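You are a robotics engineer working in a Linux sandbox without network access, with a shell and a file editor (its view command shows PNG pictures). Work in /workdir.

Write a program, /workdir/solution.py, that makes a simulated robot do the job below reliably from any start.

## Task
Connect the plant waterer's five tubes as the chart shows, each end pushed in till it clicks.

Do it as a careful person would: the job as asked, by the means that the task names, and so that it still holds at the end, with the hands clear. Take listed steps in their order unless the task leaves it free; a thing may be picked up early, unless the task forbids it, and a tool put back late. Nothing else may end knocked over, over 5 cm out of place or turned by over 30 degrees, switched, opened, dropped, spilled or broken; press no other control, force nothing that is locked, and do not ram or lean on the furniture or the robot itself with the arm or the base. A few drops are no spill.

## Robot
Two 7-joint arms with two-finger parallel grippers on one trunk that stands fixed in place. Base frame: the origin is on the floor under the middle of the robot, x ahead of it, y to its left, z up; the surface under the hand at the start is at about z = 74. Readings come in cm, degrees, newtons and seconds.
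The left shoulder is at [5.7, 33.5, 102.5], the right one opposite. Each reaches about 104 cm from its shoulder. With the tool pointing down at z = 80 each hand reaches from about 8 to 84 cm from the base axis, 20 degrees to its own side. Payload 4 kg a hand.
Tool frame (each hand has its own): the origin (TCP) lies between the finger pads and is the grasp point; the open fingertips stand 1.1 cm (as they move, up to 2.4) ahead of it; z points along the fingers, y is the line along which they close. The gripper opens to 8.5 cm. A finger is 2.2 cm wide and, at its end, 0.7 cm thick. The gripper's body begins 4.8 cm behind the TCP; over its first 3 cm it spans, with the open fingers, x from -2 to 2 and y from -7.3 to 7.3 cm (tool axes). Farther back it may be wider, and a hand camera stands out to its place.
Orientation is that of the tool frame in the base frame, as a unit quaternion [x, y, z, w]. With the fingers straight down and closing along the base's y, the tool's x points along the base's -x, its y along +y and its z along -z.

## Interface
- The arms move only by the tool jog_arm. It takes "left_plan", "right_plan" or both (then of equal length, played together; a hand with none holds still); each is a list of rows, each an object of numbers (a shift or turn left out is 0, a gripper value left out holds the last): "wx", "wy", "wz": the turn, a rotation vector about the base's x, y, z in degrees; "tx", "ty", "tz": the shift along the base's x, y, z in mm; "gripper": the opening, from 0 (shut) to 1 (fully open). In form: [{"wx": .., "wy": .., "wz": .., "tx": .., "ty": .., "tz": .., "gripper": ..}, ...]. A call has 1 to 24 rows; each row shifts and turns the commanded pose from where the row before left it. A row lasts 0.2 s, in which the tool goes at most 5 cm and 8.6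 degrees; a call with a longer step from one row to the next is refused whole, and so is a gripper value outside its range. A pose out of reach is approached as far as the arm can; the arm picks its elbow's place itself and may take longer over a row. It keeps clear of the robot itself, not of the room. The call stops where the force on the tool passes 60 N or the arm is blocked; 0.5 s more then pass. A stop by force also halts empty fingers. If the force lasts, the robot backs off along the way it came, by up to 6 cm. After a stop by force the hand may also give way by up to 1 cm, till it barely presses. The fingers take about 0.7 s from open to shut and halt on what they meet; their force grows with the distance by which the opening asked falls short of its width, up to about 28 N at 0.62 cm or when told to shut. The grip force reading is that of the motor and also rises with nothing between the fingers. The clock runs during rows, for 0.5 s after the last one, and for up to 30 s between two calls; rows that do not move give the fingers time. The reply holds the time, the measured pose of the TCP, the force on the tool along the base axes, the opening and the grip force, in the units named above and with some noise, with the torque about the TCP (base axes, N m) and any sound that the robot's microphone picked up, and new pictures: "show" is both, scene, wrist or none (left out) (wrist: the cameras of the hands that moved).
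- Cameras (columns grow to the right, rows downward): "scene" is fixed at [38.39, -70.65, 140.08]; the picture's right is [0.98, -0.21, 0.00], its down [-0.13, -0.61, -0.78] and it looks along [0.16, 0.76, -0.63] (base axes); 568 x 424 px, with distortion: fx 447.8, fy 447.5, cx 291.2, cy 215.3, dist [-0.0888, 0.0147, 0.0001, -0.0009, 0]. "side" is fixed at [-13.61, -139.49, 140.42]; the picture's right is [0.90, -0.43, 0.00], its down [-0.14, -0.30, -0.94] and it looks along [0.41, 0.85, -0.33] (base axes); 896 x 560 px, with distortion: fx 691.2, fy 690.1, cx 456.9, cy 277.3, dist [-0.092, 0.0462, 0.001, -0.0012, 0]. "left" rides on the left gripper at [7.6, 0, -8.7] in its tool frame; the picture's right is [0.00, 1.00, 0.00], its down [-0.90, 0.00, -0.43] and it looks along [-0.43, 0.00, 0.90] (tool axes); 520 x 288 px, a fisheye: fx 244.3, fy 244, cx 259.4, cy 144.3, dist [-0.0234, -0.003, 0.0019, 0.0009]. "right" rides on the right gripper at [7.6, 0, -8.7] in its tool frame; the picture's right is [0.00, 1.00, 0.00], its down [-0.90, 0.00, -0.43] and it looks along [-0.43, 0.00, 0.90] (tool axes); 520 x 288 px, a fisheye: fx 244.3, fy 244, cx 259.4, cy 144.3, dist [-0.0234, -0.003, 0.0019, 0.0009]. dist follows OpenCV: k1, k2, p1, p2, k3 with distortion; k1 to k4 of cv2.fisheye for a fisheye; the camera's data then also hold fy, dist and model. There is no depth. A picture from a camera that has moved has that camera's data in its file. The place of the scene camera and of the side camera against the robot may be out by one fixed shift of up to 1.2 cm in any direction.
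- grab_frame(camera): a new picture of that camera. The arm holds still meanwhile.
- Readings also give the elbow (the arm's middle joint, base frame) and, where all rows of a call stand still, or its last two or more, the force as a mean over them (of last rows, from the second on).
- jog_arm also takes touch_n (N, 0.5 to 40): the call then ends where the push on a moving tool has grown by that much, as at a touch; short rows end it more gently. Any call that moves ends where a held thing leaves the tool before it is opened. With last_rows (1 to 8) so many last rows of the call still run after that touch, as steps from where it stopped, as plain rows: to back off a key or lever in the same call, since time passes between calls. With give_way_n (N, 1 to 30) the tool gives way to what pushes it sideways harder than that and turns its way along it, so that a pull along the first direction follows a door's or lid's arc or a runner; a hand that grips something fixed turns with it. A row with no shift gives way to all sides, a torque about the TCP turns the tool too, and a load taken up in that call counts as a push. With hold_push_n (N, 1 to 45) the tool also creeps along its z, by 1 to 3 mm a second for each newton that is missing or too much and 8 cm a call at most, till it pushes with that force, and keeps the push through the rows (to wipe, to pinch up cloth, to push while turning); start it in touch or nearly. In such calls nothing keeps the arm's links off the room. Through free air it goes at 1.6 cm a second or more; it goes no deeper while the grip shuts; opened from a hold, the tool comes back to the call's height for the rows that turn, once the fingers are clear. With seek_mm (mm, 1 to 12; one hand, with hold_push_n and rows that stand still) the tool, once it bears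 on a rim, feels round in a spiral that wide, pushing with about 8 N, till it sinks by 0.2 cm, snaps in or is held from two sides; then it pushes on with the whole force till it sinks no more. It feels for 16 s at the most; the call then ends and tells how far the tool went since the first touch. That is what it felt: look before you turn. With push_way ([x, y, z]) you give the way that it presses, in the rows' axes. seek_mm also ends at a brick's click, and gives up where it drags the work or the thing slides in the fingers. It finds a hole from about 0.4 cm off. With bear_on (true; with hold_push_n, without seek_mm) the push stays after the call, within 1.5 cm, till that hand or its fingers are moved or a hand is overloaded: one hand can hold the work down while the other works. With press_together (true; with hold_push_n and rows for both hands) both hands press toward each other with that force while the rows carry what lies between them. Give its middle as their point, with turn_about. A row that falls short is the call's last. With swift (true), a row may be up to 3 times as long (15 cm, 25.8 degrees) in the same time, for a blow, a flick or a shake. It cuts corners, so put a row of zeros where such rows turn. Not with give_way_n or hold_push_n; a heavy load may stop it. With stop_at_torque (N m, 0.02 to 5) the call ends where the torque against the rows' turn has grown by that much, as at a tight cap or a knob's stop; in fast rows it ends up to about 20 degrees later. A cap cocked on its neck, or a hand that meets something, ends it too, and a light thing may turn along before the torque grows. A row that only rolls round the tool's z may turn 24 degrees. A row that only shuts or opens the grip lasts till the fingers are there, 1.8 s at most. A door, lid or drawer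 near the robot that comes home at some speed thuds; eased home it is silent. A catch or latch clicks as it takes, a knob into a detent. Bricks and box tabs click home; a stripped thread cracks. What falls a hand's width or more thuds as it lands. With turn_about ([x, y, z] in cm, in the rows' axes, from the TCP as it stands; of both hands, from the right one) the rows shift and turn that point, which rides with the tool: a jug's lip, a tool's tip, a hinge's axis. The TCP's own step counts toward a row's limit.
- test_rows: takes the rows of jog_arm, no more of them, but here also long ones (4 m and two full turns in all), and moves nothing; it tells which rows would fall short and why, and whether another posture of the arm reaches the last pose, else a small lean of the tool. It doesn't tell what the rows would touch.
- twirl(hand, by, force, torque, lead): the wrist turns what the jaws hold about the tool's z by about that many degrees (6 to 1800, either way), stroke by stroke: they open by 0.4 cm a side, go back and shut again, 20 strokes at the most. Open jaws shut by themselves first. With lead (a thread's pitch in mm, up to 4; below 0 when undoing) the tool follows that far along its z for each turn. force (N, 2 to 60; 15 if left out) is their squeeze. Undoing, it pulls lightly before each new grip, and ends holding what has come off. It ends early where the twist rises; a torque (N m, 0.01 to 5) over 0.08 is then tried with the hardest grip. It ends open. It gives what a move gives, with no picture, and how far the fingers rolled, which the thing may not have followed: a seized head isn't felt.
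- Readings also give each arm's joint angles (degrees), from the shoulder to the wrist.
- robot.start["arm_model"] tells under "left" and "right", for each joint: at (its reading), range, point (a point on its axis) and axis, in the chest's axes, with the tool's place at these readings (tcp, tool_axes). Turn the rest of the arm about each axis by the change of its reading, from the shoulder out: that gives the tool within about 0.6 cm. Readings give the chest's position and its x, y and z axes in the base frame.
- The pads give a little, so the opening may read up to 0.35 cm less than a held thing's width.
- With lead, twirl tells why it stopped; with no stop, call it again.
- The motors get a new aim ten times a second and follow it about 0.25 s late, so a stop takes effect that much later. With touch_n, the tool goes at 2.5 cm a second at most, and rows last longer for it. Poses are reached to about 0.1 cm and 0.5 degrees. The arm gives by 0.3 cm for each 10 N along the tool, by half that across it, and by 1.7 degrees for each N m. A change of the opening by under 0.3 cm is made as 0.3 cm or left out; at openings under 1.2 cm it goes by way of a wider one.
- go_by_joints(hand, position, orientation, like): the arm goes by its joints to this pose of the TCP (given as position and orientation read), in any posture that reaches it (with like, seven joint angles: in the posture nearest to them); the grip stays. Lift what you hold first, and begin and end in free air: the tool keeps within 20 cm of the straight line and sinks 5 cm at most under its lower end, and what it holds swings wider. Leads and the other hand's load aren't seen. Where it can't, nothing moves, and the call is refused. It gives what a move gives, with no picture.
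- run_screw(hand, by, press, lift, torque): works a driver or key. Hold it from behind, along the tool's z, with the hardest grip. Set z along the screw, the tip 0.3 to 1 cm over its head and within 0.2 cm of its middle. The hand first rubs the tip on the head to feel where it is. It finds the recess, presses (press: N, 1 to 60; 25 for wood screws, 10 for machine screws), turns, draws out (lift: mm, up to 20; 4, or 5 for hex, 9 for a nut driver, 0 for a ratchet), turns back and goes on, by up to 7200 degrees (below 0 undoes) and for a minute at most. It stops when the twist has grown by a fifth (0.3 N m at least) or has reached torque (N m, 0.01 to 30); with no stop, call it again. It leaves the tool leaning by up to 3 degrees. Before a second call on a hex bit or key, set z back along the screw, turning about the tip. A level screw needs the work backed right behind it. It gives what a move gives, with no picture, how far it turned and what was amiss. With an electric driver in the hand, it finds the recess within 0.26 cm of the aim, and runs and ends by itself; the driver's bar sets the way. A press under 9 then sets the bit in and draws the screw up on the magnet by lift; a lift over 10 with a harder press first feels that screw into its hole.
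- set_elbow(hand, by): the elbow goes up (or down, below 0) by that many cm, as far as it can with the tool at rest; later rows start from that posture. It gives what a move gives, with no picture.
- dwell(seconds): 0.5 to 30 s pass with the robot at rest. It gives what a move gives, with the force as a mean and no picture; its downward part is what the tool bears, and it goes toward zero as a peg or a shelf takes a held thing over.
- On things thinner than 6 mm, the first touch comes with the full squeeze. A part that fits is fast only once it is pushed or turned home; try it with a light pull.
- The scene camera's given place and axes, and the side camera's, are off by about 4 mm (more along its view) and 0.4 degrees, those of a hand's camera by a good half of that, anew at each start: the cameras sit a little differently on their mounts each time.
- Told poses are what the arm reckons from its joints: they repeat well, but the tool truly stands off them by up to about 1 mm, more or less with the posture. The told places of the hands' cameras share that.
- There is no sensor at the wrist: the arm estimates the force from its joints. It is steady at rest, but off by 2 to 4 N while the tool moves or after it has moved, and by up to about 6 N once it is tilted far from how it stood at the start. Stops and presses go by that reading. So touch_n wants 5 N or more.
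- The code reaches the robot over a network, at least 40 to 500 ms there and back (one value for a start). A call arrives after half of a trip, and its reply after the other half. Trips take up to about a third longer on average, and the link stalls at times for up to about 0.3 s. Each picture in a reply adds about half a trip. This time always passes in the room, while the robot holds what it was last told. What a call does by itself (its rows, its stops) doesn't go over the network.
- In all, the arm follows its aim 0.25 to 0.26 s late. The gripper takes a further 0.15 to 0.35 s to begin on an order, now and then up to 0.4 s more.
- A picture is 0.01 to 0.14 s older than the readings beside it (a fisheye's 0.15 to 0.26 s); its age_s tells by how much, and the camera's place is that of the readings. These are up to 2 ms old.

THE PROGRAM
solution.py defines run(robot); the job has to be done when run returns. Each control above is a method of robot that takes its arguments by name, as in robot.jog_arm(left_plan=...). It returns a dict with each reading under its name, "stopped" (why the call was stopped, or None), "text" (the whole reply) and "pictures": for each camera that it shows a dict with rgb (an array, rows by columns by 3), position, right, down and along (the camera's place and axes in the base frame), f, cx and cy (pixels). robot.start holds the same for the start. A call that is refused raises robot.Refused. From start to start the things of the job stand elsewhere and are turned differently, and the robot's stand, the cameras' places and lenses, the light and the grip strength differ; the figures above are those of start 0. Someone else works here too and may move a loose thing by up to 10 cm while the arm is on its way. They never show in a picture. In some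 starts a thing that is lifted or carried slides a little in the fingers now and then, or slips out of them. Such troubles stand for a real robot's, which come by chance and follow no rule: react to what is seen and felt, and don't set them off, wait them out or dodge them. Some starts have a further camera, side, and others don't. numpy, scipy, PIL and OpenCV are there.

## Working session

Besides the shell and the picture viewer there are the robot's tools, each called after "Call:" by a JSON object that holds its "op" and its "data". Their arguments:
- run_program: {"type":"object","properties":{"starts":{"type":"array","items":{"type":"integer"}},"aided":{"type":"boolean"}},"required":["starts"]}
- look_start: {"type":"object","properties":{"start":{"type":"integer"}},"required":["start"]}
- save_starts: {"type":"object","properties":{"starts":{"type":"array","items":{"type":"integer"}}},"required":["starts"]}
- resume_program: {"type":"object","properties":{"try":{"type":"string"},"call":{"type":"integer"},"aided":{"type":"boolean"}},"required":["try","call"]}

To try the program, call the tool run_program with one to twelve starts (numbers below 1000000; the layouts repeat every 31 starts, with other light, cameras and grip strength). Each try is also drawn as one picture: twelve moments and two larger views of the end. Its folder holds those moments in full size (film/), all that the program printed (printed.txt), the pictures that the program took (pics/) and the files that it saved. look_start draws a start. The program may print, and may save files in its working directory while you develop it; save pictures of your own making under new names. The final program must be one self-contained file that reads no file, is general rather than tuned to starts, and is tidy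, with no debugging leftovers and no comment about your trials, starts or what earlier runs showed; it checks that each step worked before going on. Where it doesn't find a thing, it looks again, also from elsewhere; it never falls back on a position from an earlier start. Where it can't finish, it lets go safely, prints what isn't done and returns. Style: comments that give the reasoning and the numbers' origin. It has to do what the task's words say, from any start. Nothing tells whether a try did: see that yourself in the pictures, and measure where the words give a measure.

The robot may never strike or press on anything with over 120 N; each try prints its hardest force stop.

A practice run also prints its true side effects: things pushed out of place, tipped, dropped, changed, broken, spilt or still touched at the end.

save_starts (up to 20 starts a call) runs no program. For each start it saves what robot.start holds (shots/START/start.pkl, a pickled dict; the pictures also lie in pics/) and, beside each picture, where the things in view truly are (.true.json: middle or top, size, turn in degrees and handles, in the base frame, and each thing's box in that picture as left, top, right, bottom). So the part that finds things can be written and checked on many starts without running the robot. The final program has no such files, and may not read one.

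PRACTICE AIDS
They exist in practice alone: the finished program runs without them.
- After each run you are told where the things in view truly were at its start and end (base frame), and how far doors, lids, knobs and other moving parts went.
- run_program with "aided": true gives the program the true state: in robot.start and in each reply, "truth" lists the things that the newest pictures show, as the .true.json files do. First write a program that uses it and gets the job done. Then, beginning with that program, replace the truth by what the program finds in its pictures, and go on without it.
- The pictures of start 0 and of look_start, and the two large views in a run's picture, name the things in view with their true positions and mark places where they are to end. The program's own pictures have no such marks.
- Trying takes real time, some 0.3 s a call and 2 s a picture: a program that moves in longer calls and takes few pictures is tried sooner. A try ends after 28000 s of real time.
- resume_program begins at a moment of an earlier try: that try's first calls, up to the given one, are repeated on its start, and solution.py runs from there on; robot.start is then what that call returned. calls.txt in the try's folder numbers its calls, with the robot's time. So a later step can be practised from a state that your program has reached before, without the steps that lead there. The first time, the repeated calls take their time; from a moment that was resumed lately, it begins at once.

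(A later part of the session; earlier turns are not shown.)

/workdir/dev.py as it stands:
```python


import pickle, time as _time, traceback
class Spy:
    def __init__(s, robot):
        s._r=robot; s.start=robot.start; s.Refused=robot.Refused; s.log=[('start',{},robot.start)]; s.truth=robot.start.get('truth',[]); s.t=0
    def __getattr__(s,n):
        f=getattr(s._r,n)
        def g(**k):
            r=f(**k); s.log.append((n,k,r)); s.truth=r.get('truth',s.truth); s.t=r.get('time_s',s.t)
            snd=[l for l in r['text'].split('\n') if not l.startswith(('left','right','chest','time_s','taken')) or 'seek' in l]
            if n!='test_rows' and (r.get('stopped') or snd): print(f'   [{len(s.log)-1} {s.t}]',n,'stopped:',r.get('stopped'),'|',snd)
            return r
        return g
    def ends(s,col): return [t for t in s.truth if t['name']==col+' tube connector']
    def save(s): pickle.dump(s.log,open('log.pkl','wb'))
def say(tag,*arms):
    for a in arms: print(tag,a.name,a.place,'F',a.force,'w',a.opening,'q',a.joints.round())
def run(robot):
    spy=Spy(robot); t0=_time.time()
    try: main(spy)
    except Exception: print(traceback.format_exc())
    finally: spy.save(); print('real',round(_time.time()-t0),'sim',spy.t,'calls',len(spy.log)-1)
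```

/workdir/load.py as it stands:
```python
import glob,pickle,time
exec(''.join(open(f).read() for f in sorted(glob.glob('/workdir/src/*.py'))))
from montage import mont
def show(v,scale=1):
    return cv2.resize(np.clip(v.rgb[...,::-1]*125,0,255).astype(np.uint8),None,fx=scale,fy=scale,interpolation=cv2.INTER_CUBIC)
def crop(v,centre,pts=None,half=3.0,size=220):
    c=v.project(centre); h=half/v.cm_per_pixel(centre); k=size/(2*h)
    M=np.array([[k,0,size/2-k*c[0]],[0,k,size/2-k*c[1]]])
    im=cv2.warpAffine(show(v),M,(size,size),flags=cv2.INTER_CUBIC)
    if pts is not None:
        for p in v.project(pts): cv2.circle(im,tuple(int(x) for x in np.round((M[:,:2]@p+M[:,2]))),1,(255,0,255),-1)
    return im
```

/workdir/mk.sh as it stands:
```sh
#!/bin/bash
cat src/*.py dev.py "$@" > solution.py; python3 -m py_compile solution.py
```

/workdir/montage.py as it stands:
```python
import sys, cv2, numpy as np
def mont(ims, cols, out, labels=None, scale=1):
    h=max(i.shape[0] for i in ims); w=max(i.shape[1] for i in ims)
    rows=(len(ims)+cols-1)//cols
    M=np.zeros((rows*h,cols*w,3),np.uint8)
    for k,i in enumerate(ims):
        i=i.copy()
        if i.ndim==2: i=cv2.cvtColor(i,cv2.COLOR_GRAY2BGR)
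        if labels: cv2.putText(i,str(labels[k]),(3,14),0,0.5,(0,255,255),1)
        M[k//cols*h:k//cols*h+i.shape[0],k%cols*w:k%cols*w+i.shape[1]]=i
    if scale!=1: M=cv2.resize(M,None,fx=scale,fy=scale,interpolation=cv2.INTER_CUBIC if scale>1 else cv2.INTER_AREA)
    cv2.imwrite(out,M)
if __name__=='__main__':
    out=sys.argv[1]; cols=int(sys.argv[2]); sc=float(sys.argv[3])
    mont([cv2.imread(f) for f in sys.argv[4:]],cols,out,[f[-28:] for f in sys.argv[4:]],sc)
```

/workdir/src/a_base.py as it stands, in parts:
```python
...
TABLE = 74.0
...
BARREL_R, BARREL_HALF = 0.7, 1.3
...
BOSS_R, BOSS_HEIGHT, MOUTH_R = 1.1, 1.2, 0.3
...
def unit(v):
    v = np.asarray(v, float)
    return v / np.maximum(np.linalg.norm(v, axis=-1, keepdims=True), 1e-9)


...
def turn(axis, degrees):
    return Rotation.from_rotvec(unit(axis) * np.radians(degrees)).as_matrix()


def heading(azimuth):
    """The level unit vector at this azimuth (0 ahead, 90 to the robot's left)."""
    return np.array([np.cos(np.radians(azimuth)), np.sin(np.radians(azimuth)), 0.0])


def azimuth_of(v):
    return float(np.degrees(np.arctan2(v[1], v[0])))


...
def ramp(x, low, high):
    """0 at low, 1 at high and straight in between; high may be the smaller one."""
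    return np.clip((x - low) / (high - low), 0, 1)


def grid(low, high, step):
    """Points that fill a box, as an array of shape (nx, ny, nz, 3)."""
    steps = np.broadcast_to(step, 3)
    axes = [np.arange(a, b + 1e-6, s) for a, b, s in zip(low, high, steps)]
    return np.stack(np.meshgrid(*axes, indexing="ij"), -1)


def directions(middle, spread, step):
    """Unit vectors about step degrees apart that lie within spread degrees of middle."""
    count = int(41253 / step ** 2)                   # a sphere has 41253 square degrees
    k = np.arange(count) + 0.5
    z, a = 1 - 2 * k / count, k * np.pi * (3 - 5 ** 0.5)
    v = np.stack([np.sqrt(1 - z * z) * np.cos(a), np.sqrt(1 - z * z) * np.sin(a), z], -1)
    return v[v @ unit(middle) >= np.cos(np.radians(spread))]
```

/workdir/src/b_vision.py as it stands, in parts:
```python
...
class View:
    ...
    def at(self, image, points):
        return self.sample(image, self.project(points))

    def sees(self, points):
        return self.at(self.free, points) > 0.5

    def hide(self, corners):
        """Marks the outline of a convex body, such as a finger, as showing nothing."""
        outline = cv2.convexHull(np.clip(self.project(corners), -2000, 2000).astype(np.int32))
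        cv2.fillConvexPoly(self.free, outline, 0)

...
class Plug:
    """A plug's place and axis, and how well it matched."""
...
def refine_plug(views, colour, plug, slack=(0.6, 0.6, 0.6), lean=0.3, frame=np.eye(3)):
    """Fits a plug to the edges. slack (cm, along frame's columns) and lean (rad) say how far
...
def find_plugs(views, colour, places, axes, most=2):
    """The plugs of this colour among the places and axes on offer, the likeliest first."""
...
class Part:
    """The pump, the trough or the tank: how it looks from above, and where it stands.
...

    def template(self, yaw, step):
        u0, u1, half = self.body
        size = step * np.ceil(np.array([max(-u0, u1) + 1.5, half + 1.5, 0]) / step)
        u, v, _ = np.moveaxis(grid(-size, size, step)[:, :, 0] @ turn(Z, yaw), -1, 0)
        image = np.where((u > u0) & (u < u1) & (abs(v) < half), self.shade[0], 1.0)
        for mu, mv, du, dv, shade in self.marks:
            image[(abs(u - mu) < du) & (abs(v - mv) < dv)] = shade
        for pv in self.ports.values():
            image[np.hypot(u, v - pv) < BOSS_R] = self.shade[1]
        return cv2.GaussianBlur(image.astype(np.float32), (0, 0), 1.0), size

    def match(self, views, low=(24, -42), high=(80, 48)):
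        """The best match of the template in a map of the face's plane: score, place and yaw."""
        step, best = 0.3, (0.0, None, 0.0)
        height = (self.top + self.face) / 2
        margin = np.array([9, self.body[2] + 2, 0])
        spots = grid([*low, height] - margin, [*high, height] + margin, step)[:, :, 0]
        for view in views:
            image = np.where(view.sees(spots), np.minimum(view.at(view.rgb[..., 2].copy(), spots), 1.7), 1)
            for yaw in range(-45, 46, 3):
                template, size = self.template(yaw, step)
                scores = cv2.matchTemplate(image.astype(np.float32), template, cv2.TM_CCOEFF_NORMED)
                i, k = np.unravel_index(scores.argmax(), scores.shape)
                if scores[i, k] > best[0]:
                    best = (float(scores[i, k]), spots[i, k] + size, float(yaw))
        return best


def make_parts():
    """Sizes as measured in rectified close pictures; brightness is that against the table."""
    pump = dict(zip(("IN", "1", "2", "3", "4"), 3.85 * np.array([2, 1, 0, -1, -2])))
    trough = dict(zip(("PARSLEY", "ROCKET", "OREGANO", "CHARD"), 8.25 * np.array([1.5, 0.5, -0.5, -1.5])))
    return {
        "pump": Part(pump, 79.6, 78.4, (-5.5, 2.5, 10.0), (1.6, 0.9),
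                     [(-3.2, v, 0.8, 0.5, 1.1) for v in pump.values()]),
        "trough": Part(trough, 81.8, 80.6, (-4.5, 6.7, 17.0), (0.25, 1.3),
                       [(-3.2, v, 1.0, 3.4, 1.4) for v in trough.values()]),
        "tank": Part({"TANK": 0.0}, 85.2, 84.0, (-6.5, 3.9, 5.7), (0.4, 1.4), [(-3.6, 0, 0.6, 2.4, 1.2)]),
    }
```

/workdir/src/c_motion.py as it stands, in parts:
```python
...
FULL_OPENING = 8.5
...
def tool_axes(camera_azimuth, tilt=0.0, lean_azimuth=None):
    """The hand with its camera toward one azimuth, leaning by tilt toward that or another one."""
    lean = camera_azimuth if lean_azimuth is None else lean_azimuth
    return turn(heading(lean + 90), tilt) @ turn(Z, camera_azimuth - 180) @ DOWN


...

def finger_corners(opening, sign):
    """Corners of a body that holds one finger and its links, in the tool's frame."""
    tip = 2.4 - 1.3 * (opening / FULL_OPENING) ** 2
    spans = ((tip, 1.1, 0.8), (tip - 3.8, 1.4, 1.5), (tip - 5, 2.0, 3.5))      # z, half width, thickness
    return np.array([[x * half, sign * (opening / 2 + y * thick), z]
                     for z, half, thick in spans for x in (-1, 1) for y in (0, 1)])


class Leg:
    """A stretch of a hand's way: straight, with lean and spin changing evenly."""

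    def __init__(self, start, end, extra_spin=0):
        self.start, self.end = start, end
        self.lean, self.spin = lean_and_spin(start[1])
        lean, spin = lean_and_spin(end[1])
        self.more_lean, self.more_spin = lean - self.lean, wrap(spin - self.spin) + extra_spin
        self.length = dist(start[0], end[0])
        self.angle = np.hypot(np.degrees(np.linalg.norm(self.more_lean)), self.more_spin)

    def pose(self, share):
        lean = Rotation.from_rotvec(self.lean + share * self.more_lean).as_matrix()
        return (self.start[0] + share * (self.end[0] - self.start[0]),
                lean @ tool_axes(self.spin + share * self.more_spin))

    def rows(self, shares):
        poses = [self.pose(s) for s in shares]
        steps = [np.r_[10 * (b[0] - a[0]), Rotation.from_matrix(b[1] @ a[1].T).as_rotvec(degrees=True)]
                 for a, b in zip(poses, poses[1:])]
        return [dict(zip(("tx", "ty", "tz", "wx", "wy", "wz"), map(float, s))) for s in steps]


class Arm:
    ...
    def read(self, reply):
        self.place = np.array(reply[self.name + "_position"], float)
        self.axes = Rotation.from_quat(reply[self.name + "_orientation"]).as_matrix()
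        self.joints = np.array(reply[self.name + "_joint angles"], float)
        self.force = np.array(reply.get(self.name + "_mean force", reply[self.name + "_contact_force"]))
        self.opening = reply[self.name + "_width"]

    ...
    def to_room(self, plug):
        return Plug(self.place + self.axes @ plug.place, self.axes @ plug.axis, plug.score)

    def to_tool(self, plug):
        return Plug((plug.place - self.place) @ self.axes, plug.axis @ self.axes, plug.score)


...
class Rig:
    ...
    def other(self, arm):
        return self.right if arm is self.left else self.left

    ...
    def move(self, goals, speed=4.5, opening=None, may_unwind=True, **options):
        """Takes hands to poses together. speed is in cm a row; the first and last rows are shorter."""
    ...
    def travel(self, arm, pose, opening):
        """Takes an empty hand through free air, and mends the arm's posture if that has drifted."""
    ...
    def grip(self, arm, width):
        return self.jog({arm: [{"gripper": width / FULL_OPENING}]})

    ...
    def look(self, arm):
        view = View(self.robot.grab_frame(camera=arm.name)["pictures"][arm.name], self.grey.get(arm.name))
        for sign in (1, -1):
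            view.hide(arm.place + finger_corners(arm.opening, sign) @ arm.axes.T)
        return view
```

View /workdir/tmp/a.png

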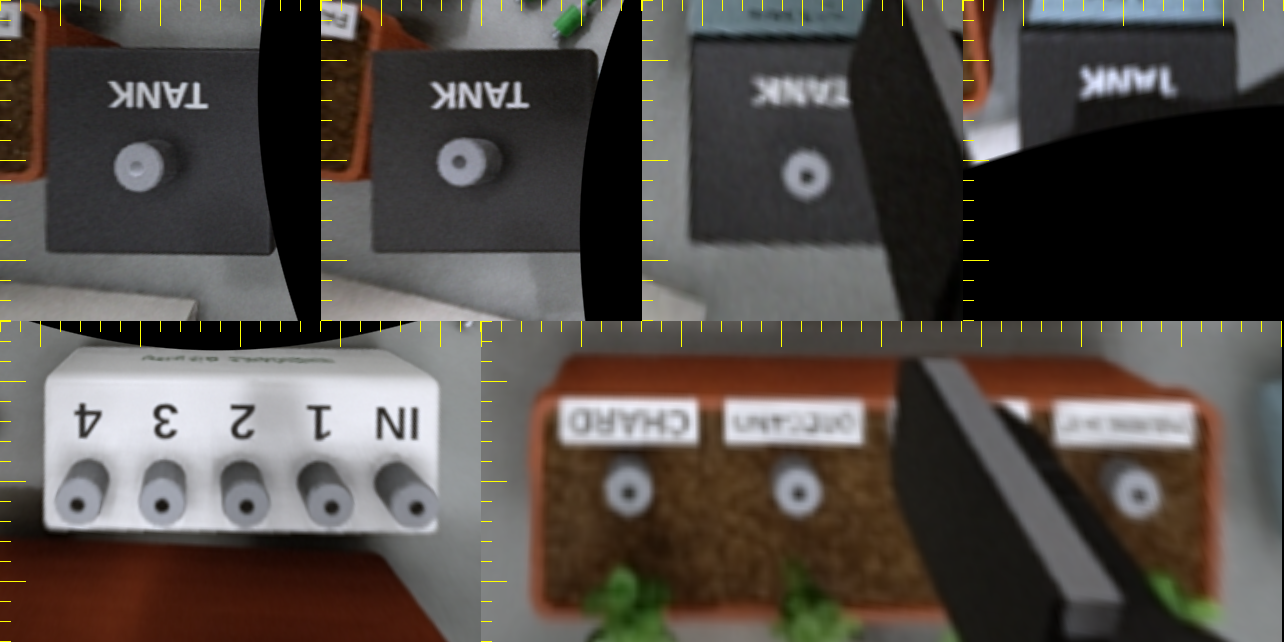

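```bash
cd /workdir && python3 - <<'E'
s=open('src/c_motion.py').read()
a=s.index('def finger_corners'); b=s.index('class Leg:')
s=s[:a]+'''def finger_bodies(opening):
    """Corners of boxes that hold the fingers and their links, in the tool's frame."""
    tip, half = 2.4 - 1.3 * (opening / FULL_OPENING) ** 2, opening / 2
    # Each end of a box: its z, its half width along x, and from where to where it spans y.
    finger = ((tip, 1.15, half, half + 0.8), (tip - 3.8, 1.4, half, half + 1.5))
    links = ((tip - 3.8, 1.9, half, half + 3.3), (-8.0, 3.0, min(half, 1.0), 7.5))
    return [np.array([[x * width, sign * y, z] for z, width, *span in body for x in (-1, 1) for y in span])
            for body in (finger, links) for sign in (1, -1)]


'''+s[b:]
s=s.replace('''        for sign in (1, -1):
            view.hide(arm.place + finger_corners(arm.opening, sign) @ arm.axes.T)
''','''        for corners in finger_bodies(arm.opening):
            view.hide(arm.place + corners @ arm.axes.T)
''')
open('src/c_motion.py','w').write(s)
s=open('src/b_vision.py').read()
a=s.index('    def template(self'); 
s=s[:a]+'''    def template(self, yaw, step):
        """The part from above, how much each spot of that counts, and the picture's half size.
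        The walls hide the table beside the face, so the rim counts little."""
        u0, u1, half = self.body
        size = step * np.ceil(np.array([max(-u0, u1) + 1.5, half + 1.5, 0]) / step)
        u, v, _ = np.moveaxis(grid(-size, size, step)[:, :, 0] @ turn(Z, yaw), -1, 0)
        outside = np.maximum(np.maximum(u0 - u, u - u1), abs(v) - half)
        image = np.where(outside < 0, self.shade[0], 1.0)
        for mu, mv, du, dv, shade in self.marks:
            image[(abs(u - mu) < du) & (abs(v - mv) < dv)] = shade
        weight = np.select([outside < 0, outside < 1.5], [1, 0.25], 0)
        for pv in self.ports.values():
            image[np.hypot(u, v - pv) < BOSS_R] = self.shade[1]
            weight[np.hypot(u, v - pv) < 2 * BOSS_R] = 3
        return cv2.GaussianBlur(image.astype(np.float32), (0, 0), 1.0), weight.astype(np.float32), size

    def match(self, views, low, high, yaws=range(-45, 46, 3)):
        """The best correlation of the template with a map of the face's plane, between two
        corners: score, place and yaw. What the fingers hide is left out."""
        step, best = 0.3, (0.0, None, 0.0)
        height = (self.top + self.face) / 2
        margin = np.array([8.7, self.body[2] + 1.8, 0])
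        spots = grid([*low, height] - margin, [*high, height] + margin, step)[:, :, 0]
        for view in views:
            seen = view.sees(spots).astype(np.float32)
            image = np.minimum(view.at(view.rgb[..., 2].copy(), spots), 1.7)
            for yaw in yaws:
                template, weight, size = self.template(yaw, step)
                n, a, b, aa, bb, ab = (cv2.matchTemplate(seen * image ** p, weight * template ** q, cv2.TM_CCORR)
                                       for p, q in ((0, 0), (1, 0), (0, 1), (2, 0), (0, 2), (1, 1)))
                n = np.maximum(n, 1)
                spread = np.maximum(aa - a * a / n, 0.003 * n) * np.maximum(bb - b * b / n, 0.003 * n)
                scores = (ab - a * b / n) / np.sqrt(spread) * ramp(n / weight.sum(), 0.2, 0.85)
                i, k = np.unravel_index(scores.argmax(), scores.shape)
                if scores[i, k] > best[0]:
                    best = (float(scores[i, k]), spots[i, k] + size, float(yaw))
        return best


def make_parts():
    """Sizes as measured in rectified close pictures; brightness is that against the table."""
    pump = dict(zip(("IN", "1", "2", "3", "4"), 3.82 * np.array([2, 1, 0, -1, -2])))
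    trough = dict(zip(("PARSLEY", "ROCKET", "OREGANO", "CHARD"), 8.25 * np.array([1.5, 0.5, -0.5, -1.5])))
    return {
        "pump": Part(pump, 79.6, 78.4, (-5.3, 2.6, 10.0), (1.6, 0.9),
                     [(-3.0, v, 0.8, 0.5, 1.1) for v in pump.values()]),
        "trough": Part(trough, 81.8, 80.6, (-4.3, 6.8, 17.0), (0.25, 1.3),
                       [(-2.9, v, 1.1, 3.5, 1.4) for v in trough.values()]),
        "tank": Part({"TANK": 0.0}, 85.2, 84.0, (-5.7, 4.6, 5.7), (0.45, 1.3), [(-3.2, 0, 0.7, 2.4, 0.9)]),
    }
'''
open('src/b_vision.py','w').write(s)
E
cat > src/d_task.py <<'E'


# ---------------------------------------------------------------------------- the job

# The chart: each tube's port on the pump, and the part and port at its far end.
CHART = {"red": ("1", "trough", "ROCKET"), "yellow": ("2", "trough", "PARSLEY"),
         "green": ("4", "trough", "OREGANO"), "blue": ("3", "trough", "CHARD"),
         "black": ("IN", "tank", "TANK")}

SLANT = 30.0
HOLD = np.array([0.15, 0.0, 1.9])


def slant_pose(plug, azimuth):
    out = unit(heading(azimuth) - heading(azimuth) @ plug.axis * plug.axis)
    cos, sin = np.cos(np.radians(SLANT)), np.sin(np.radians(SLANT))
    x, z = sin * plug.axis + cos * out, cos * plug.axis - sin * out
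    axes = np.column_stack([x, np.cross(z, x), z])
    return plug.place - axes @ HOLD, axes


def shifted(pose, offset):
    """The pose moved along its own axes."""
    return pose[0] + pose[1] @ offset, pose[1]


class Job(Rig):
    def __init__(self, robot):
        super().__init__(robot)
        self.parts = make_parts()

    def survey(self):
        views = []
        for arm in self.arms:
            self.travel(arm, (np.array([38, 16 * arm.side, 109.0]), tool_axes(180)), 2.6)
        for tilt in (0, 22):
            self.move({arm: (np.array([38, 16 * arm.side, 109.0]), tool_axes(180, tilt)) for arm in self.arms})
            for arm in self.arms:
                views.append(self.look(arm))
                self.grey.setdefault(arm.name, views[-1].grey)
        pump = self.parts["pump"]
        score, pump.place, pump.yaw = pump.match(views, (25, -25), (65, 25))
        print('pump', score, pump.place, pump.yaw)
        for name, low, high in (("trough", (5, -16), (24, 8)), ("tank", (3, 10), (27, 36))):
            part = self.parts[name]
            score, part.place, part.yaw = part.match(views, pump.place[:2] + low, pump.place[:2] + high)
            print(name, score, part.place, part.yaw)

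    def look_over(self, arm):
        middle = self.parts["pump"].place * [1, 1, 0] + [0, 20 * arm.side, TABLE + BARREL_R]
        self.travel(arm, (middle + [-9, 0, 28], tool_axes(180)), FULL_OPENING)
        return self.look(arm), middle

    def pick_up(self, arm, colour):
        view, middle = self.look_over(arm)
        level = np.array([heading(a) for a in range(0, 360, 10)])
        plugs = find_plugs([view], colour, grid(middle - [20, 14, 0], middle + [18, 14, 0], 0.15), level)
        print('lying', [(p.place, azimuth_of(p.axis), p.score) for p in plugs])
        plug = plugs[self.choice]
        pose = plug.place + 2.0 * Z, tool_axes(azimuth_of(-plug.axis))
        views = []
        for side in (2.5, -2.5):
            self.move({arm: shifted(pose, [0, side, -8])}, opening={arm: 2.8})
            views.append(self.look(arm))
        plug = find_plugs(views, colour, grid(plug.place - [1.5, 1.5, 0.4], plug.place + [1.5, 1.5, 1.6], 0.15),
                          directions(plug.axis, 30, 8), 1)[0]
        plug = refine_plug(views, colour, plug)
        print('near', plug.place, plug.axis, plug.score, self.robot.ends(colour))
        pose = np.r_[plug.place[:2], max(plug.place[2] - 0.3, TABLE + BARREL_R) + 2.0], tool_axes(azimuth_of(-plug.axis))
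        self.move({arm: shifted(pose, [0, 0, -2.5])})
        self.move({arm: pose}, speed=0.5, touch_n=12)
        self.grip(arm, 0)
        say('picked', arm)
        self.move({arm: shifted(pose, [0, 0, -27])}, speed=3)

    def take_hanging(self, arm, colour, guess, azimuth):
        axes, views = tool_axes(azimuth, 30), []
        for side in (6, -6):
            self.move({arm: shifted((guess, axes), [1.5, side, -11])}, opening={arm: FULL_OPENING})
            views.append(self.look(arm))
        say('viewed', *self.arms)
        plug = find_plugs(views, colour, grid(guess - 8, guess + 8, 0.3), directions(-Z, 55, 10), 1)[0]
        print('hanging', guess, plug.place, plug.axis, plug.score, [t['centre'] for t in self.robot.ends(colour)])
        plug = refine_plug(views, colour, plug)
        print('refined', plug.place, plug.axis, plug.score)
        pose, views = slant_pose(plug, azimuth), []
        for side in (2.5, -2.5):
            self.move({arm: shifted(pose, [0, side, -6])})
            views.append(self.look(arm))
        plug = refine_plug(views, colour, plug)
        print('close  ', plug.place, plug.axis, plug.score, [t['centre'] for t in self.robot.ends(colour)])
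        pose = slant_pose(plug, azimuth)
        self.move({arm: shifted(pose, [0, 0, -5])}, opening={arm: 4.0})
        self.move({arm: pose}, speed=1.5)
        again = refine_plug([self.look(arm)], colour, plug, (0.2, 0.2, 0.2), 0.05)
        print('between', again.place, again.axis, again.score)
        self.grip(arm, 0)
        say('took', *self.arms)
        held = arm.to_tool(plug)
        arm.held = Plug(held.place * [1, 0, 1], held.axis * [1, 0, 1])
        seen = arm.to_tool(refine_plug([self.look(arm)], colour, arm.to_room(arm.held), (0.2, 0.2, 0.2), 0.05))
        print('held', arm.held.place, arm.held.axis, 'seen', seen.place, seen.axis, seen.score,
              [((t['centre'] - arm.place) @ arm.axes) for t in self.robot.ends(colour)])
        arm.held = seen

    def take_both(self, colour):
        near = self.right if colour in ("red", "yellow", "black") else self.left
        far = self.other(near)
        picker = far if colour == "black" else near
        taker = self.other(picker)
        pump = self.parts["pump"].place
        spot = np.array([min(pump[0] - 3, 47), np.clip(pump[1] + 16 * picker.side, -8, 8), 97])
        first = {near: 180 - 15 * near.side, far: 80 * far.side}
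        back = {near: 100 * near.side, far: 55 * far.side}
        self.travel(taker, (np.array([spot[0] - 5, 22 * taker.side, 110]), tool_axes(first[taker], 20)), FULL_OPENING)
        self.pick_up(picker, colour)
        pose = spot + 10.5 * heading(back[picker]) + 18 * Z, tool_axes(back[picker] + 180, 30, back[picker])
        self.move({picker: pose}, speed=3)
        self.take_hanging(taker, colour, spot, first[taker])
        # second
        home = {near: 180 - 15 * near.side, far: 45 * far.side}
        up = spot + 10 * heading(home[taker]) + 13 * Z, tool_axes(home[taker], -10)
        down = spot - 8 * heading(home[taker]) * [0.3, 1, 0] + 8 * Z, picker.axes
        self.move({taker: up, picker: (spot + 9 * heading(back[picker]) + 8 * Z, picker.axes)}, speed=2, may_unwind=False)
        say('swap', *self.arms)
        self.look(taker); self.look(picker)
        self.grip(picker, FULL_OPENING)
        self.move({picker: shifted(picker.pose, [0, 0, -10])})
        self.look(taker)
        self.take_hanging(picker, colour, spot, home[picker])
        return near, far
E
cat > e4.py <<'E'


np.set_printoptions(precision=2,suppress=True,linewidth=170)
def main(robot):
    job=Job(robot); job.choice=0; job.survey()
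    colour={0:'red',1:'green',2:'black'}[int(round(robot.start['left_position'][0]*100))%3]
    print('COLOUR',colour)
    job.take_both(colour)
E
python3 - <<'E'
import pickle
for s in range(31):
    st=pickle.load(open(f'/workdir/shots/{s}/start.pkl','rb')); print(s,int(round(st['left_position'][0]*100))%3,end='; ')
E
./mk.sh e4.py
```

```text
0 0; 1 0; 2 1; 3 0; 4 2; 5 1; 6 2; 7 2; 8 2; 9 0; 10 0; 11 1; 12 1; 13 0; 14 2; 15 2; 16 1; 17 1; 18 2; 19 2; 20 2; 21 0; 22 1; 23 2; 24 2; 25 1; 26 0; 27 1; 28 0; 29 0; 30 2; 
```

Call:
{"op": "run_program", "data": {"starts": [0,2,6], "aided": true}}

```text
start 0: the program ran to its end; ended at 66 s after 53 calls; force stops 0; side effects: wt red tube a is still touched; wt red tube b is still touched; wt red tube is still touched; picture: runs/007_start0/film.png
truly, at the start (base frame, cm): blue tube middle [51.4, 34.1, 74.4]; blue tube connector middle [61.3, 33.8, 74.7], turned -113.0 degrees; blue tube connector middle [59.6, 29.7, 74.7], turned -113.0 degrees; black tube middle [44.3, 21.4, 74.4]; black tube connector middle [53.5, 24.5, 74.7], turned -85.0 degrees; black tube connector middle [53.9, 20.1, 74.7], turned -85.0 degrees; green tube middle [37.8, 13.8, 74.4]; green tube connector middle [47.0, 16.7, 74.7], turned -86.0 degrees; green tube connector middle [47.4, 12.3, 74.7], turned -86.0 degrees; red tube middle [38.6, -17.4, 74.4]; red tube connector middle [48.2, -16.2, 74.7], turned -96.0 degrees; red tube connector middle [47.8, -20.6, 74.7], turned -96.0 degrees; yellow tube middle [44.1, -24.4, 74.4]; yellow tube connector middle [53.4, -26.9, 74.7], turned -118.0 degrees; yellow tube connector middle [51.4, -30.8, 74.7], turned -118.0 degrees; dip tube middle [55.2, 40.5, 79.9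], turned 90.0 degrees
truly, at the end (base frame, cm): blue tube middle [51.4, 34.1, 74.4]; blue tube connector middle [61.3, 33.8, 74.7], turned -113.0 degrees; blue tube connector middle [59.6, 29.7, 74.7], turned -113.0 degrees; black tube middle [44.3, 21.4, 74.4]; black tube connector middle [53.5, 24.5, 74.7], turned -85.0 degrees; black tube connector middle [53.9, 20.1, 74.7], turned -85.0 degrees; green tube middle [37.8, 13.8, 74.4]; green tube connector middle [47.0, 16.7, 74.7], turned -86.0 degrees; green tube connector middle [47.4, 12.3, 74.7], turned -86.0 degrees; red tube middle [46.6, -7.2, 104.9]; red tube connector middle [53.5, -1.0, 107.1], turned -168.0 degrees; red tube connector middle [49.1, -4.8, 92.0], turned -144.0 degrees; yellow tube middle [44.1, -24.4, 74.4]; yellow tube connector middle [53.4, -26.9, 74.7], turned -118.0 degrees; yellow tube connector middle [51.4, -30.8, 74.7], turned -118.0 degrees; drip pump middle [48.7, -1.2, 76.8], turned -92.0 degrees
y([ 48.2, -16.2,  74.7]), -10.000000000000004, 0.872352659702301)]
near [ 47.82 -20.5   74.3 ] [ 0.99 -0.11 -0.12] 1.0 [{'name': 'red tube connector', 'centre': [48.2, -16.2, 74.7], 'size': [1.4, 1.4, 4.2], 'yaw': -96.0, 'tilt': 90, 'foot_top_z': [74.0, 75.4]}, {'name': 'red tube connector', 'centre': [47.8, -20.6, 74.7], 'size': [1.4, 1.4, 4.2], 'yaw': -96.0, 'tilt': 90, 'foot_top_z': [74.0, 75.4]}]
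picked right [ 47.81 -20.47  76.7 ] F [ 0.61 -1.34 -0.51] w 1.4 q [ -5.  46. -33. 108.  39.  38. 122.]
viewed left [ 41.55  -0.16 105.89] F [3.2 0.5 0. ] w 8.52 q [  -9.   24.  -50.   91.   -9.   59. -112.]
viewed right [ 44.56 -18.39 114.9 ] F [-1.  -0.7 -0.4] w 1.4 q [-33.   9. -37.  88. -24.  79.  80.]
hanging [46.3 -8.  97. ] [49.4 -9.4 96.8] [-0.02 -0.3  -0.95] 0.7315250635147095 [[49.8, -10.2, 96.4], [44.8, -17.4, 113.2]]
refined [49.4  -9.48 96.81] [-0.   -0.39 -0.92] 0.6875
close   [ 49.72 -10.03  96.33] [-0.03 -0.41 -0.91] 0.9375 [[49.8, -10.2, 96.4], [44.8, -17.4, 113.2]]
between [ 49.59 -10.33  96.13] [-0.05 -0.47 -0.88] 1.0
took left [49.89 -8.54 97.59] F [2.2  0.31 0.7 ] w 1.4 q [-12.  52. -57.  90. -16.  36. -91.]
took right [ 44.57 -18.39 114.9 ] F [-1.77 -0.82 -1.44] w 1.4 q [-33.   9. -37.  88. -24.  79.  80.]
held [0.16 0.   1.95] [ 0.5  -0.    0.86] seen [-0.03 -0.01  2.16] [0.39 0.07 0.92] 0.5 [array([-0.46, -0.01,  2.86]), array([-18.42,  -2.6 ,  -1.4 ])]
swap left [ 53.45  -0.93 110.01] F [-0.2  0.6 -2.2] w 1.4 q [ 32.  41. -27.  40.  28. 102. -92.]
swap right [ 44.69 -16.88 104.92] F [-0.8 -0.3 -1.5] w 1.4 q [-30.  13. -38. 102. -24.  60.  85.]
viewed left [ 53.44  -1.02 110.02] F [ 0.6 -0.2  0.8] w 1.4 q [ 32.  41. -27.  40.  28. 101. -92.]
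viewed right [ 41.24 -15.54 105.82] F [ 0.3  0.5 -0.9] w 8.52 q [-10.  -8. -37. 117.   2.  39. 166.]
hanging [46.3 -8.  97. ] [47.3 -5.5 91.4] [ 0.2   0.2  -0.96] 0.547179102897644 [[53.5, -1.0, 107.1], [47.0, -5.6, 91.9]]
refined [47.17 -5.45 91.79] [ 0.18  0.24 -0.95] 0.9166666666666666
close   [47.04 -5.46 92.01] [ 0.26  0.26 -0.93] 1.0 [[53.5, -1.0, 107.1], [47.0, -5.6, 91.9]]
between [47.25 -5.04 91.62] [ 0.26  0.27 -0.93] 0.75
took left [ 53.45  -1.01 110.  ] F [ 1.83  0.12 -1.08] w 1.4 q [ 32.  41. -27.  40.  28. 101. -92.]
took right [45.86 -6.11 93.33] F [-0.51 -0.87 -0.15] w 0.0 q [ -0.  30. -57. 138. 126.  48.  31.]
held [0.16 0.   1.88] [0.5  0.   0.86] seen [ 0.15 -0.    1.87] [0.5  0.   0.86] 0.0 [array([-15.45,   5.62,  -1.97]), array([-1.24,  0.17,  3.52])]
real 128 sim 65.5 calls 53

start 2: the program ran to its end; ended at 74 s after 53 calls; force stops 0; side effects: wt green tube a is still touched; wt green tube b is still touched; wt green tube is still touched; picture: runs/007_start2/film.png
truly, at the start (base frame, cm): blue tube middle [38.9, 27.1, 74.4]; blue tube connector middle [48.5, 28.1, 74.7], turned -98.0 degrees; blue tube connector middle [48.0, 23.7, 74.7], turned -97.0 degrees; black tube middle [36.5, 17.7, 74.4]; black tube connector middle [45.9, 20.2, 74.7], turned -89.0 degrees; black tube connector middle [46.0, 15.7, 74.7], turned -89.0 degrees; green tube middle [35.5, 8.1, 74.4]; green tube connector middle [44.7, 11.3, 74.7], turned -84.0 degrees; green tube connector middle [45.1, 6.9, 74.7], turned -84.0 degrees; red tube middle [38.7, -24.2, 74.4]; red tube connector middle [47.8, -20.7, 74.7], turned -83.0 degrees; red tube connector middle [48.3, -25.1, 74.7], turned -83.0 degrees; yellow tube middle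 [27.8, -37.8, 74.3]; yellow tube connector middle [36.3, -33.2, 74.7], turned -75.0 degrees; yellow tube connector middle [37.4, -37.4, 74.7], turned -75.0 degrees; sealed water tank middle [58.9, 18.7, 79.6], turned -103.0 degrees
truly, at the end (base frame, cm): blue tube middle [38.9, 27.1, 74.4]; blue tube connector middle [48.5, 28.1, 74.7], turned -98.0 degrees; blue tube connector middle [48.0, 23.7, 74.7], turned -97.0 degrees; black tube middle [36.5, 17.7, 74.4]; black tube connector middle [45.9, 20.2, 74.7], turned -89.0 degrees; black tube connector middle [46.0, 15.7, 74.7], turned -89.0 degrees; green tube middle [42.8, 8.4, 105.6]; green tube connector middle [49.0, 0.7, 107.7], turned 112.0 degrees; green tube connector middle [44.3, 7.0, 92.2], turned 126.0 degrees; red tube middle [38.7, -24.2, 74.4]; red tube connector middle [47.8, -20.7, 74.7], turned -83.0 degrees; red tube connector middle [48.3, -25.1, 74.7], turned -83.0 degrees; yellow tube middle [27.8, -37.8, 74.3]; yellow tube connector middle [36.3, -33.2, 74.7], turned -75.0 degrees; yellow tube connector middle [37.4, -37.4, 74.7], turned -75.0 degrees; drip pump middle [44.2, -6.8, 76.8], turned -89.0 degrees
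0.13] 1.0 [{'name': 'green tube connector', 'centre': [44.7, 11.3, 74.7], 'size': [1.4, 1.4, 4.2], 'yaw': -84.0, 'tilt': 90, 'foot_top_z': [74.0, 75.4]}, {'name': 'green tube connector', 'centre': [45.1, 6.9, 74.7], 'size': [1.4, 1.4, 4.2], 'yaw': -84.0, 'tilt': 90, 'foot_top_z': [74.0, 75.4]}]
picked left [44.65  6.83 76.69] F [ 1.31 -0.8   1.05] w 1.39 q [ 18.  46. -24. 102.  28.  39. 115.]
viewed left [ 39.99  18.34 115.04] F [ 0.  -1.   0.7] w 1.39 q [-18.   0. -17.  94. -30.  81.  85.]
viewed right [ 48.83   2.29 105.79] F [-0.2  0.2 -2.2] w 8.52 q [  -6.   37.  -55.   75.    4.   66. -120.]
hanging [41.8  8.  97. ] [37.1  8.4 95.3] [-0.14  0.39 -0.91] 0.8754944205284119 [[37.2, 8.6, 95.8], [40.1, 17.7, 113.1]]
refined [37.23  8.12 95.91] [-0.16  0.33 -0.93] 0.9166666666666666
close   [37.25  8.03 95.87] [-0.14  0.36 -0.92] 0.9791666666666666 [[37.2, 8.6, 95.8], [40.1, 17.7, 113.1]]
between [37.2   8.24 95.87] [-0.13  0.39 -0.91] 1.0
took left [ 40.01  18.33 115.02] F [-0.41  0.35 -0.35] w 1.39 q [-18.   1. -17.  94. -30.  81.  85.]
took right [37.54  6.66 97.1 ] F [-0.34  0.76 -1.09] w 1.39 q [ -18.   48.  -68.  110.  -12.   27. -104.]
held [ 0.12 -0.    1.86] [0.5  0.   0.87] seen [ 0.   -0.    2.04] [ 0.44 -0.08  0.9 ] 0.4166666666666667 [array([-0.12,  0.01,  2.29]), array([-19.3 ,  -3.05,  -1.66])]
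swap left [ 40.28  16.9  104.94] F [-0.1 -0.2  1.9] w 1.39 q [-16.   5. -18. 110. -32.  63.  92.]
swap right [ 48.86   0.88 110.17] F [-1.6  0.4 -2.1] w 1.39 q [  27.   38.  -42.   50.   34.  101. -101.]
viewed left [ 33.65   3.88 105.74] F [-0.7 -0.1  0.2] w 8.52 q [-10.   1. -72. 112.  29.  50. 118.]
viewed right [ 48.86   0.89 110.04] F [-0.8 -0.2 -0.3] w 1.39 q [  27.   38.  -42.   50.   34.  100. -101.]
hanging [41.8  8.  97. ] [44.6  6.9 91.1] [ 0.37 -0.2  -0.91] 0.7023652195930481 [[49.0, 0.7, 107.7], [44.3, 7.0, 92.2]]
refined [43.94  7.05 92.2 ] [ 0.24 -0.19 -0.95] 0.9375
close   [44.26  6.97 92.12] [ 0.27 -0.21 -0.94] 0.8958333333333334 [[49.0, 0.7, 107.7], [44.3, 7.0, 92.2]]
between [44.45  7.   92.18] [ 0.27 -0.21 -0.94] 0.9583333333333334
took left [43.01  7.51 93.46] F [-0.14  0.05  1.55] w 1.39 q [ -82.  -34. -103.  141.   44.  -30.  103.]
took right [ 48.87   0.9  110.04] F [-3.05 -0.01 -1.45] w 1.39 q [  27.   38.  -42.   50.   34.  100. -101.]
held [ 0.1  -0.    1.91] [ 0.49 -0.    0.87] seen [0.01 0.   1.85] [ 0.5  -0.    0.86] 0.3333333333333333 [array([-14.98,  -7.01,  -3.4 ]), array([0.02, 0.02, 1.87])]
real 128 sim 73.5 calls 53

start 6: the program ran to its end; ended at 71 s after 53 calls; force stops 0; side effects: wt black tube a is still touched; picture: runs/007_start6/film.png
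truly, at the start (base frame, cm): blue tube middle [38.9, 28.6, 74.4]; blue tube connector middle [48.5, 28.6, 74.7], turned -103.0 degrees; blue tube connector middle [47.5, 24.3, 74.7], turned -103.0 degrees; black tube middle [33.7, 18.1, 74.4]; black tube connector middle [43.3, 19.2, 74.7], turned -97.0 degrees; black tube connector middle [42.8, 14.9, 74.7], turned -97.0 degrees; green tube middle [34.3, 10.8, 74.4]; green tube connector middle [44.0, 10.7, 74.7], turned -104.0 degrees; green tube connector middle [42.9, 6.4, 74.7], turned -104.0 degrees; red tube middle [38.8, -20.8, 74.4]; red tube connector middle [48.5, -20.9, 74.7], turned -104.0 degrees; red tube connector middle [47.4, -25.2, 74.7], turned -104.0 degrees; yellow tube middle [38.3, -32.0, 74.4]; yellow tube connector middle [47.9, -30.9, 74.7], turned -97.0 degrees; yellow tube connector middle [47.4, -35.2, 74.7], turned -97.0 degrees; herb trough middle [59.1, -9.9, 79.6], turned -92.0 degrees
truly, at the end (base frame, cm): blue tube middle [38.9, 28.6, 74.4]; blue tube connector middle [48.5, 28.6, 74.7], turned -103.0 degrees; blue tube connector middle [47.5, 24.3, 74.7], turned -103.0 degrees; black tube middle [43.8, 8.8, 111.8]; black tube connector middle [34.5, 5.7, 112.9], turned 58.0 degrees; black tube connector middle [41.8, 9.2, 98.8], turned 28.0 degrees; green tube middle [34.3, 10.8, 74.4]; green tube connector middle [44.0, 10.7, 74.7], turned -104.0 degrees; green tube connector middle [42.9, 6.4, 74.7], turned -104.0 degrees; red tube middle [38.8, -20.8, 74.4]; red tube connector middle [48.5, -20.9, 74.7], turned -104.0 degrees; red tube connector middle [47.4, -25.2, 74.7], turned -104.0 degrees; yellow tube middle [38.3, -32.0, 74.4]; yellow tube connector middle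 [47.9, -30.9, 74.7], turned -97.0 degrees; yellow tube connector middle [47.4, -35.2, 74.7], turned -97.0 degrees; sealed water tank middle [58.9, 17.4, 79.6], turned -82.0 degrees
79949760437)]
near [42.83 14.88 74.75] [ 0.98 -0.12 -0.13] 1.0 [{'name': 'black tube connector', 'centre': [43.3, 19.2, 74.7], 'size': [1.4, 1.4, 4.2], 'yaw': -97.0, 'tilt': 90, 'foot_top_z': [74.0, 75.4]}, {'name': 'black tube connector', 'centre': [42.8, 14.9, 74.7], 'size': [1.4, 1.4, 4.2], 'yaw': -97.0, 'tilt': 90, 'foot_top_z': [74.0, 75.4]}]
picked left [42.91 14.88 76.74] F [-0.05 -0.24  0.47] w 1.39 q [  6.  43. -30. 112.  37.  34. 126.]
viewed left [ 48.73  16.66 115.  ] F [0.9 0.3 1.1] w 1.39 q [-13.  33. -37.  56. -10. 105. 103.]
viewed right [ 37.65   0.41 105.82] F [-0.4  0.9 -2. ] w 8.53 q [ 74.   6.  15. 106.  26.  48. 122.]
hanging [42.7  8.  97. ] [44.3 15.3 91.7] [ 0.4   0.46 -0.79] 0.6866617202758789 [[40.3, 11.4, 96.2], [48.1, 15.7, 113.3]]
refined [44.25 15.3  91.73] [ 0.3   0.37 -0.88] 0.5416666666666666
close   [43.97 15.23 91.63] [ 0.17  0.31 -0.94] 0.4375 [[40.1, 11.5, 96.1], [48.1, 15.8, 113.3]]
between [44.19 15.21 91.66] [ 0.24  0.26 -0.93] 0.25
took left [ 48.73  16.67 114.99] F [0.23 0.87 0.65] w 1.39 q [-13.  33. -37.  56. -10. 105. 103.]
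took right [42.85 14.5  93.02] F [-2.17 -0.47 -0.52] w 0.99 q [ 69.  30.   6. 112.  93.  21.  38.]
held [0.1  0.   1.92] [0.5  0.   0.87] seen [-0.08  0.01  1.95] [ 0.47 -0.08  0.88] 0.2916666666666667 [array([-0.93, -0.1 , -3.14]), array([-17.45,   5.14, -10.28])]
swap left [ 47.87  15.37 104.98] F [0.3 1.6 1.3] w 1.39 q [-15.  34. -37.  74.  -9.  87. 108.]
swap right [ 33.02   5.39 109.99] F [-1.5 -0.3 -0.1] w 0.99 q [ 32.  32. -38.  59.  11. 100. 130.]
viewed left [ 43.28  17.14 105.8 ] F [-0.1  0.5  0.1] w 8.53 q [  7.  25.   3.  79. -24.  96. -47.]
viewed right [ 33.05   5.35 109.97] F [-1.7  0.2  0.8] w 0.99 q [ 32.  32. -38.  60.  11. 100. 130.]
hanging [42.7  8.  97. ] [ 43.4  12.3 102.5] [ 0.79  0.02 -0.61] 0.453832745552063 [[34.5, 5.7, 112.9], [41.8, 9.2, 98.7]]
refined [ 43.55  12.36 102.39] [ 0.88 -0.08 -0.48] 0.4583333333333333
close   [ 43.8   11.8  101.94] [ 0.89 -0.13 -0.43] 0.375 [[34.5, 5.7, 112.9], [41.8, 9.2, 98.7]]
between [ 43.75  11.69 101.95] [ 0.89 -0.13 -0.43] 0.4583333333333333
took left [ 42.5   12.77 103.  ] F [-0.58  3.26 -0.27] w 0.0 q [ -89.   -8.  -85.  145. -109.   46.   48.]
took right [ 33.07   5.32 109.96] F [-0.54  0.24  1.2 ] w 0.99 q [ 32.  32. -38.  60.  11. 100. 130.]
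held [ 0.17 -0.    1.93] [ 0.51 -0.    0.86] seen [0.13 0.   1.91] [ 0.51 -0.03  0.86] 0.125 [array([-10.43,   8.21,  -5.98]), array([-3.16, -2.57,  3.78])]
real 142 sim 70.8 calls 53
```

```bash
cd /workdir && cat > frames.py <<'E'
import sys
from load import *
def frames(run):
    log=pickle.load(open(f'runs/{run}/log.pkl','rb'))
    return [(i,k['camera'],r) for i,(n,k,r) in enumerate(log) if n=='grab_frame']
if __name__=='__main__':
    fr=frames(sys.argv[1]); sel=eval(sys.argv[2]) if len(sys.argv)>2 else range(len(fr))
    sc=float(sys.argv[3]) if len(sys.argv)>3 else 0.75; cols=int(sys.argv[4]) if len(sys.argv)>4 else 4
    sel=[j for j in sel if -len(fr)<=j<len(fr)]
    mont([fr[j][2]['pictures'][fr[j][1]]['rgb'][...,::-1] for j in sel],cols,'tmp/a.png',[f'{j} {fr[j][1][0]} call {fr[j][0]}' for j in sel],sc)
    print(len(fr))
E
python3 frames.py 007_start0 'range(4,24)'; head -20 runs/007_start0/printed.txt | cut -c1-250
```

```text
22
pump 0.7868384718894958 [49.3 -1.1 79. ] -3.0
trough 0.7771843075752258 [63.3 -6.8 81.2] -3.0
tank 0.5863276720046997 [65.5 19.1 84.6] -9.0
COLOUR red
lying [(array([ 47.75, -20.55,  74.7 ]), -10.000000000000004, 0.8741374015808105), (array([ 48.2, -16.2,  74.7]), -10.000000000000004, 0.872352659702301)]
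near [ 47.82 -20.5   74.3 ] [ 0.99 -0.11 -0.12] 1.0 [{'name': 'red tube connector', 'centre': [48.2, -16.2, 74.7], 'size': [1.4, 1.4, 4.2], 'yaw': -96.0, 'tilt': 90, 'foot_top_z': [74.0, 75.4]}, {'name': 'red tube connector', 'centre': [47.8, -20.6, 
picked right [ 47.81 -20.47  76.7 ] F [ 0.61 -1.34 -0.51] w 1.4 q [ -5.  46. -33. 108.  39.  38. 122.]
viewed left [ 41.55  -0.16 105.89] F [3.2 0.5 0. ] w 8.52 q [  -9.   24.  -50.   91.   -9.   59. -112.]
viewed right [ 44.56 -18.39 114.9 ] F [-1.  -0.7 -0.4] w 1.4 q [-33.   9. -37.  88. -24.  79.  80.]
hanging [46.3 -8.  97. ] [49.4 -9.4 96.8] [-0.02 -0.3  -0.95] 0.7315250635147095 [[49.8, -10.2, 96.4], [44.8, -17.4, 113.2]]
refined [49.4  -9.48 96.81] [-0.   -0.39 -0.92] 0.6875
close   [ 49.72 -10.03  96.33] [-0.03 -0.41 -0.91] 0.9375 [[49.8, -10.2, 96.4], [44.8, -17.4, 113.2]]
between [ 49.59 -10.33  96.13] [-0.05 -0.47 -0.88] 1.0
took left [49.89 -8.54 97.59] F [2.2  0.31 0.7 ] w 1.4 q [-12.  52. -57.  90. -16.  36. -91.]
took right [ 44.57 -18.39 114.9 ] F [-1.77 -0.82 -1.44] w 1.4 q [-33.   9. -37.  88. -24.  79.  80.]
held [0.16 0.   1.95] [ 0.5  -0.    0.86] seen [-0.03 -0.01  2.16] [0.39 0.07 0.92] 0.5 [array([-0.46, -0.01,  2.86]), array([-18.42,  -2.6 ,  -1.4 ])]
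swap left [ 53.45  -0.93 110.01] F [-0.2  0.6 -2.2] w 1.4 q [ 32.  41. -27.  40.  28. 102. -92.]
swap right [ 44.69 -16.88 104.92] F [-0.8 -0.3 -1.5] w 1.4 q [-30.  13. -38. 102. -24.  60.  85.]
viewed left [ 53.44  -1.02 110.02] F [ 0.6 -0.2  0.8] w 1.4 q [ 32.  41. -27.  40.  28. 101. -92.]
viewed right [ 41.24 -15.54 105.82] F [ 0.3  0.5 -0.9] w 8.52 q [-10.  -8. -37. 117.   2.  39. 166.]
```

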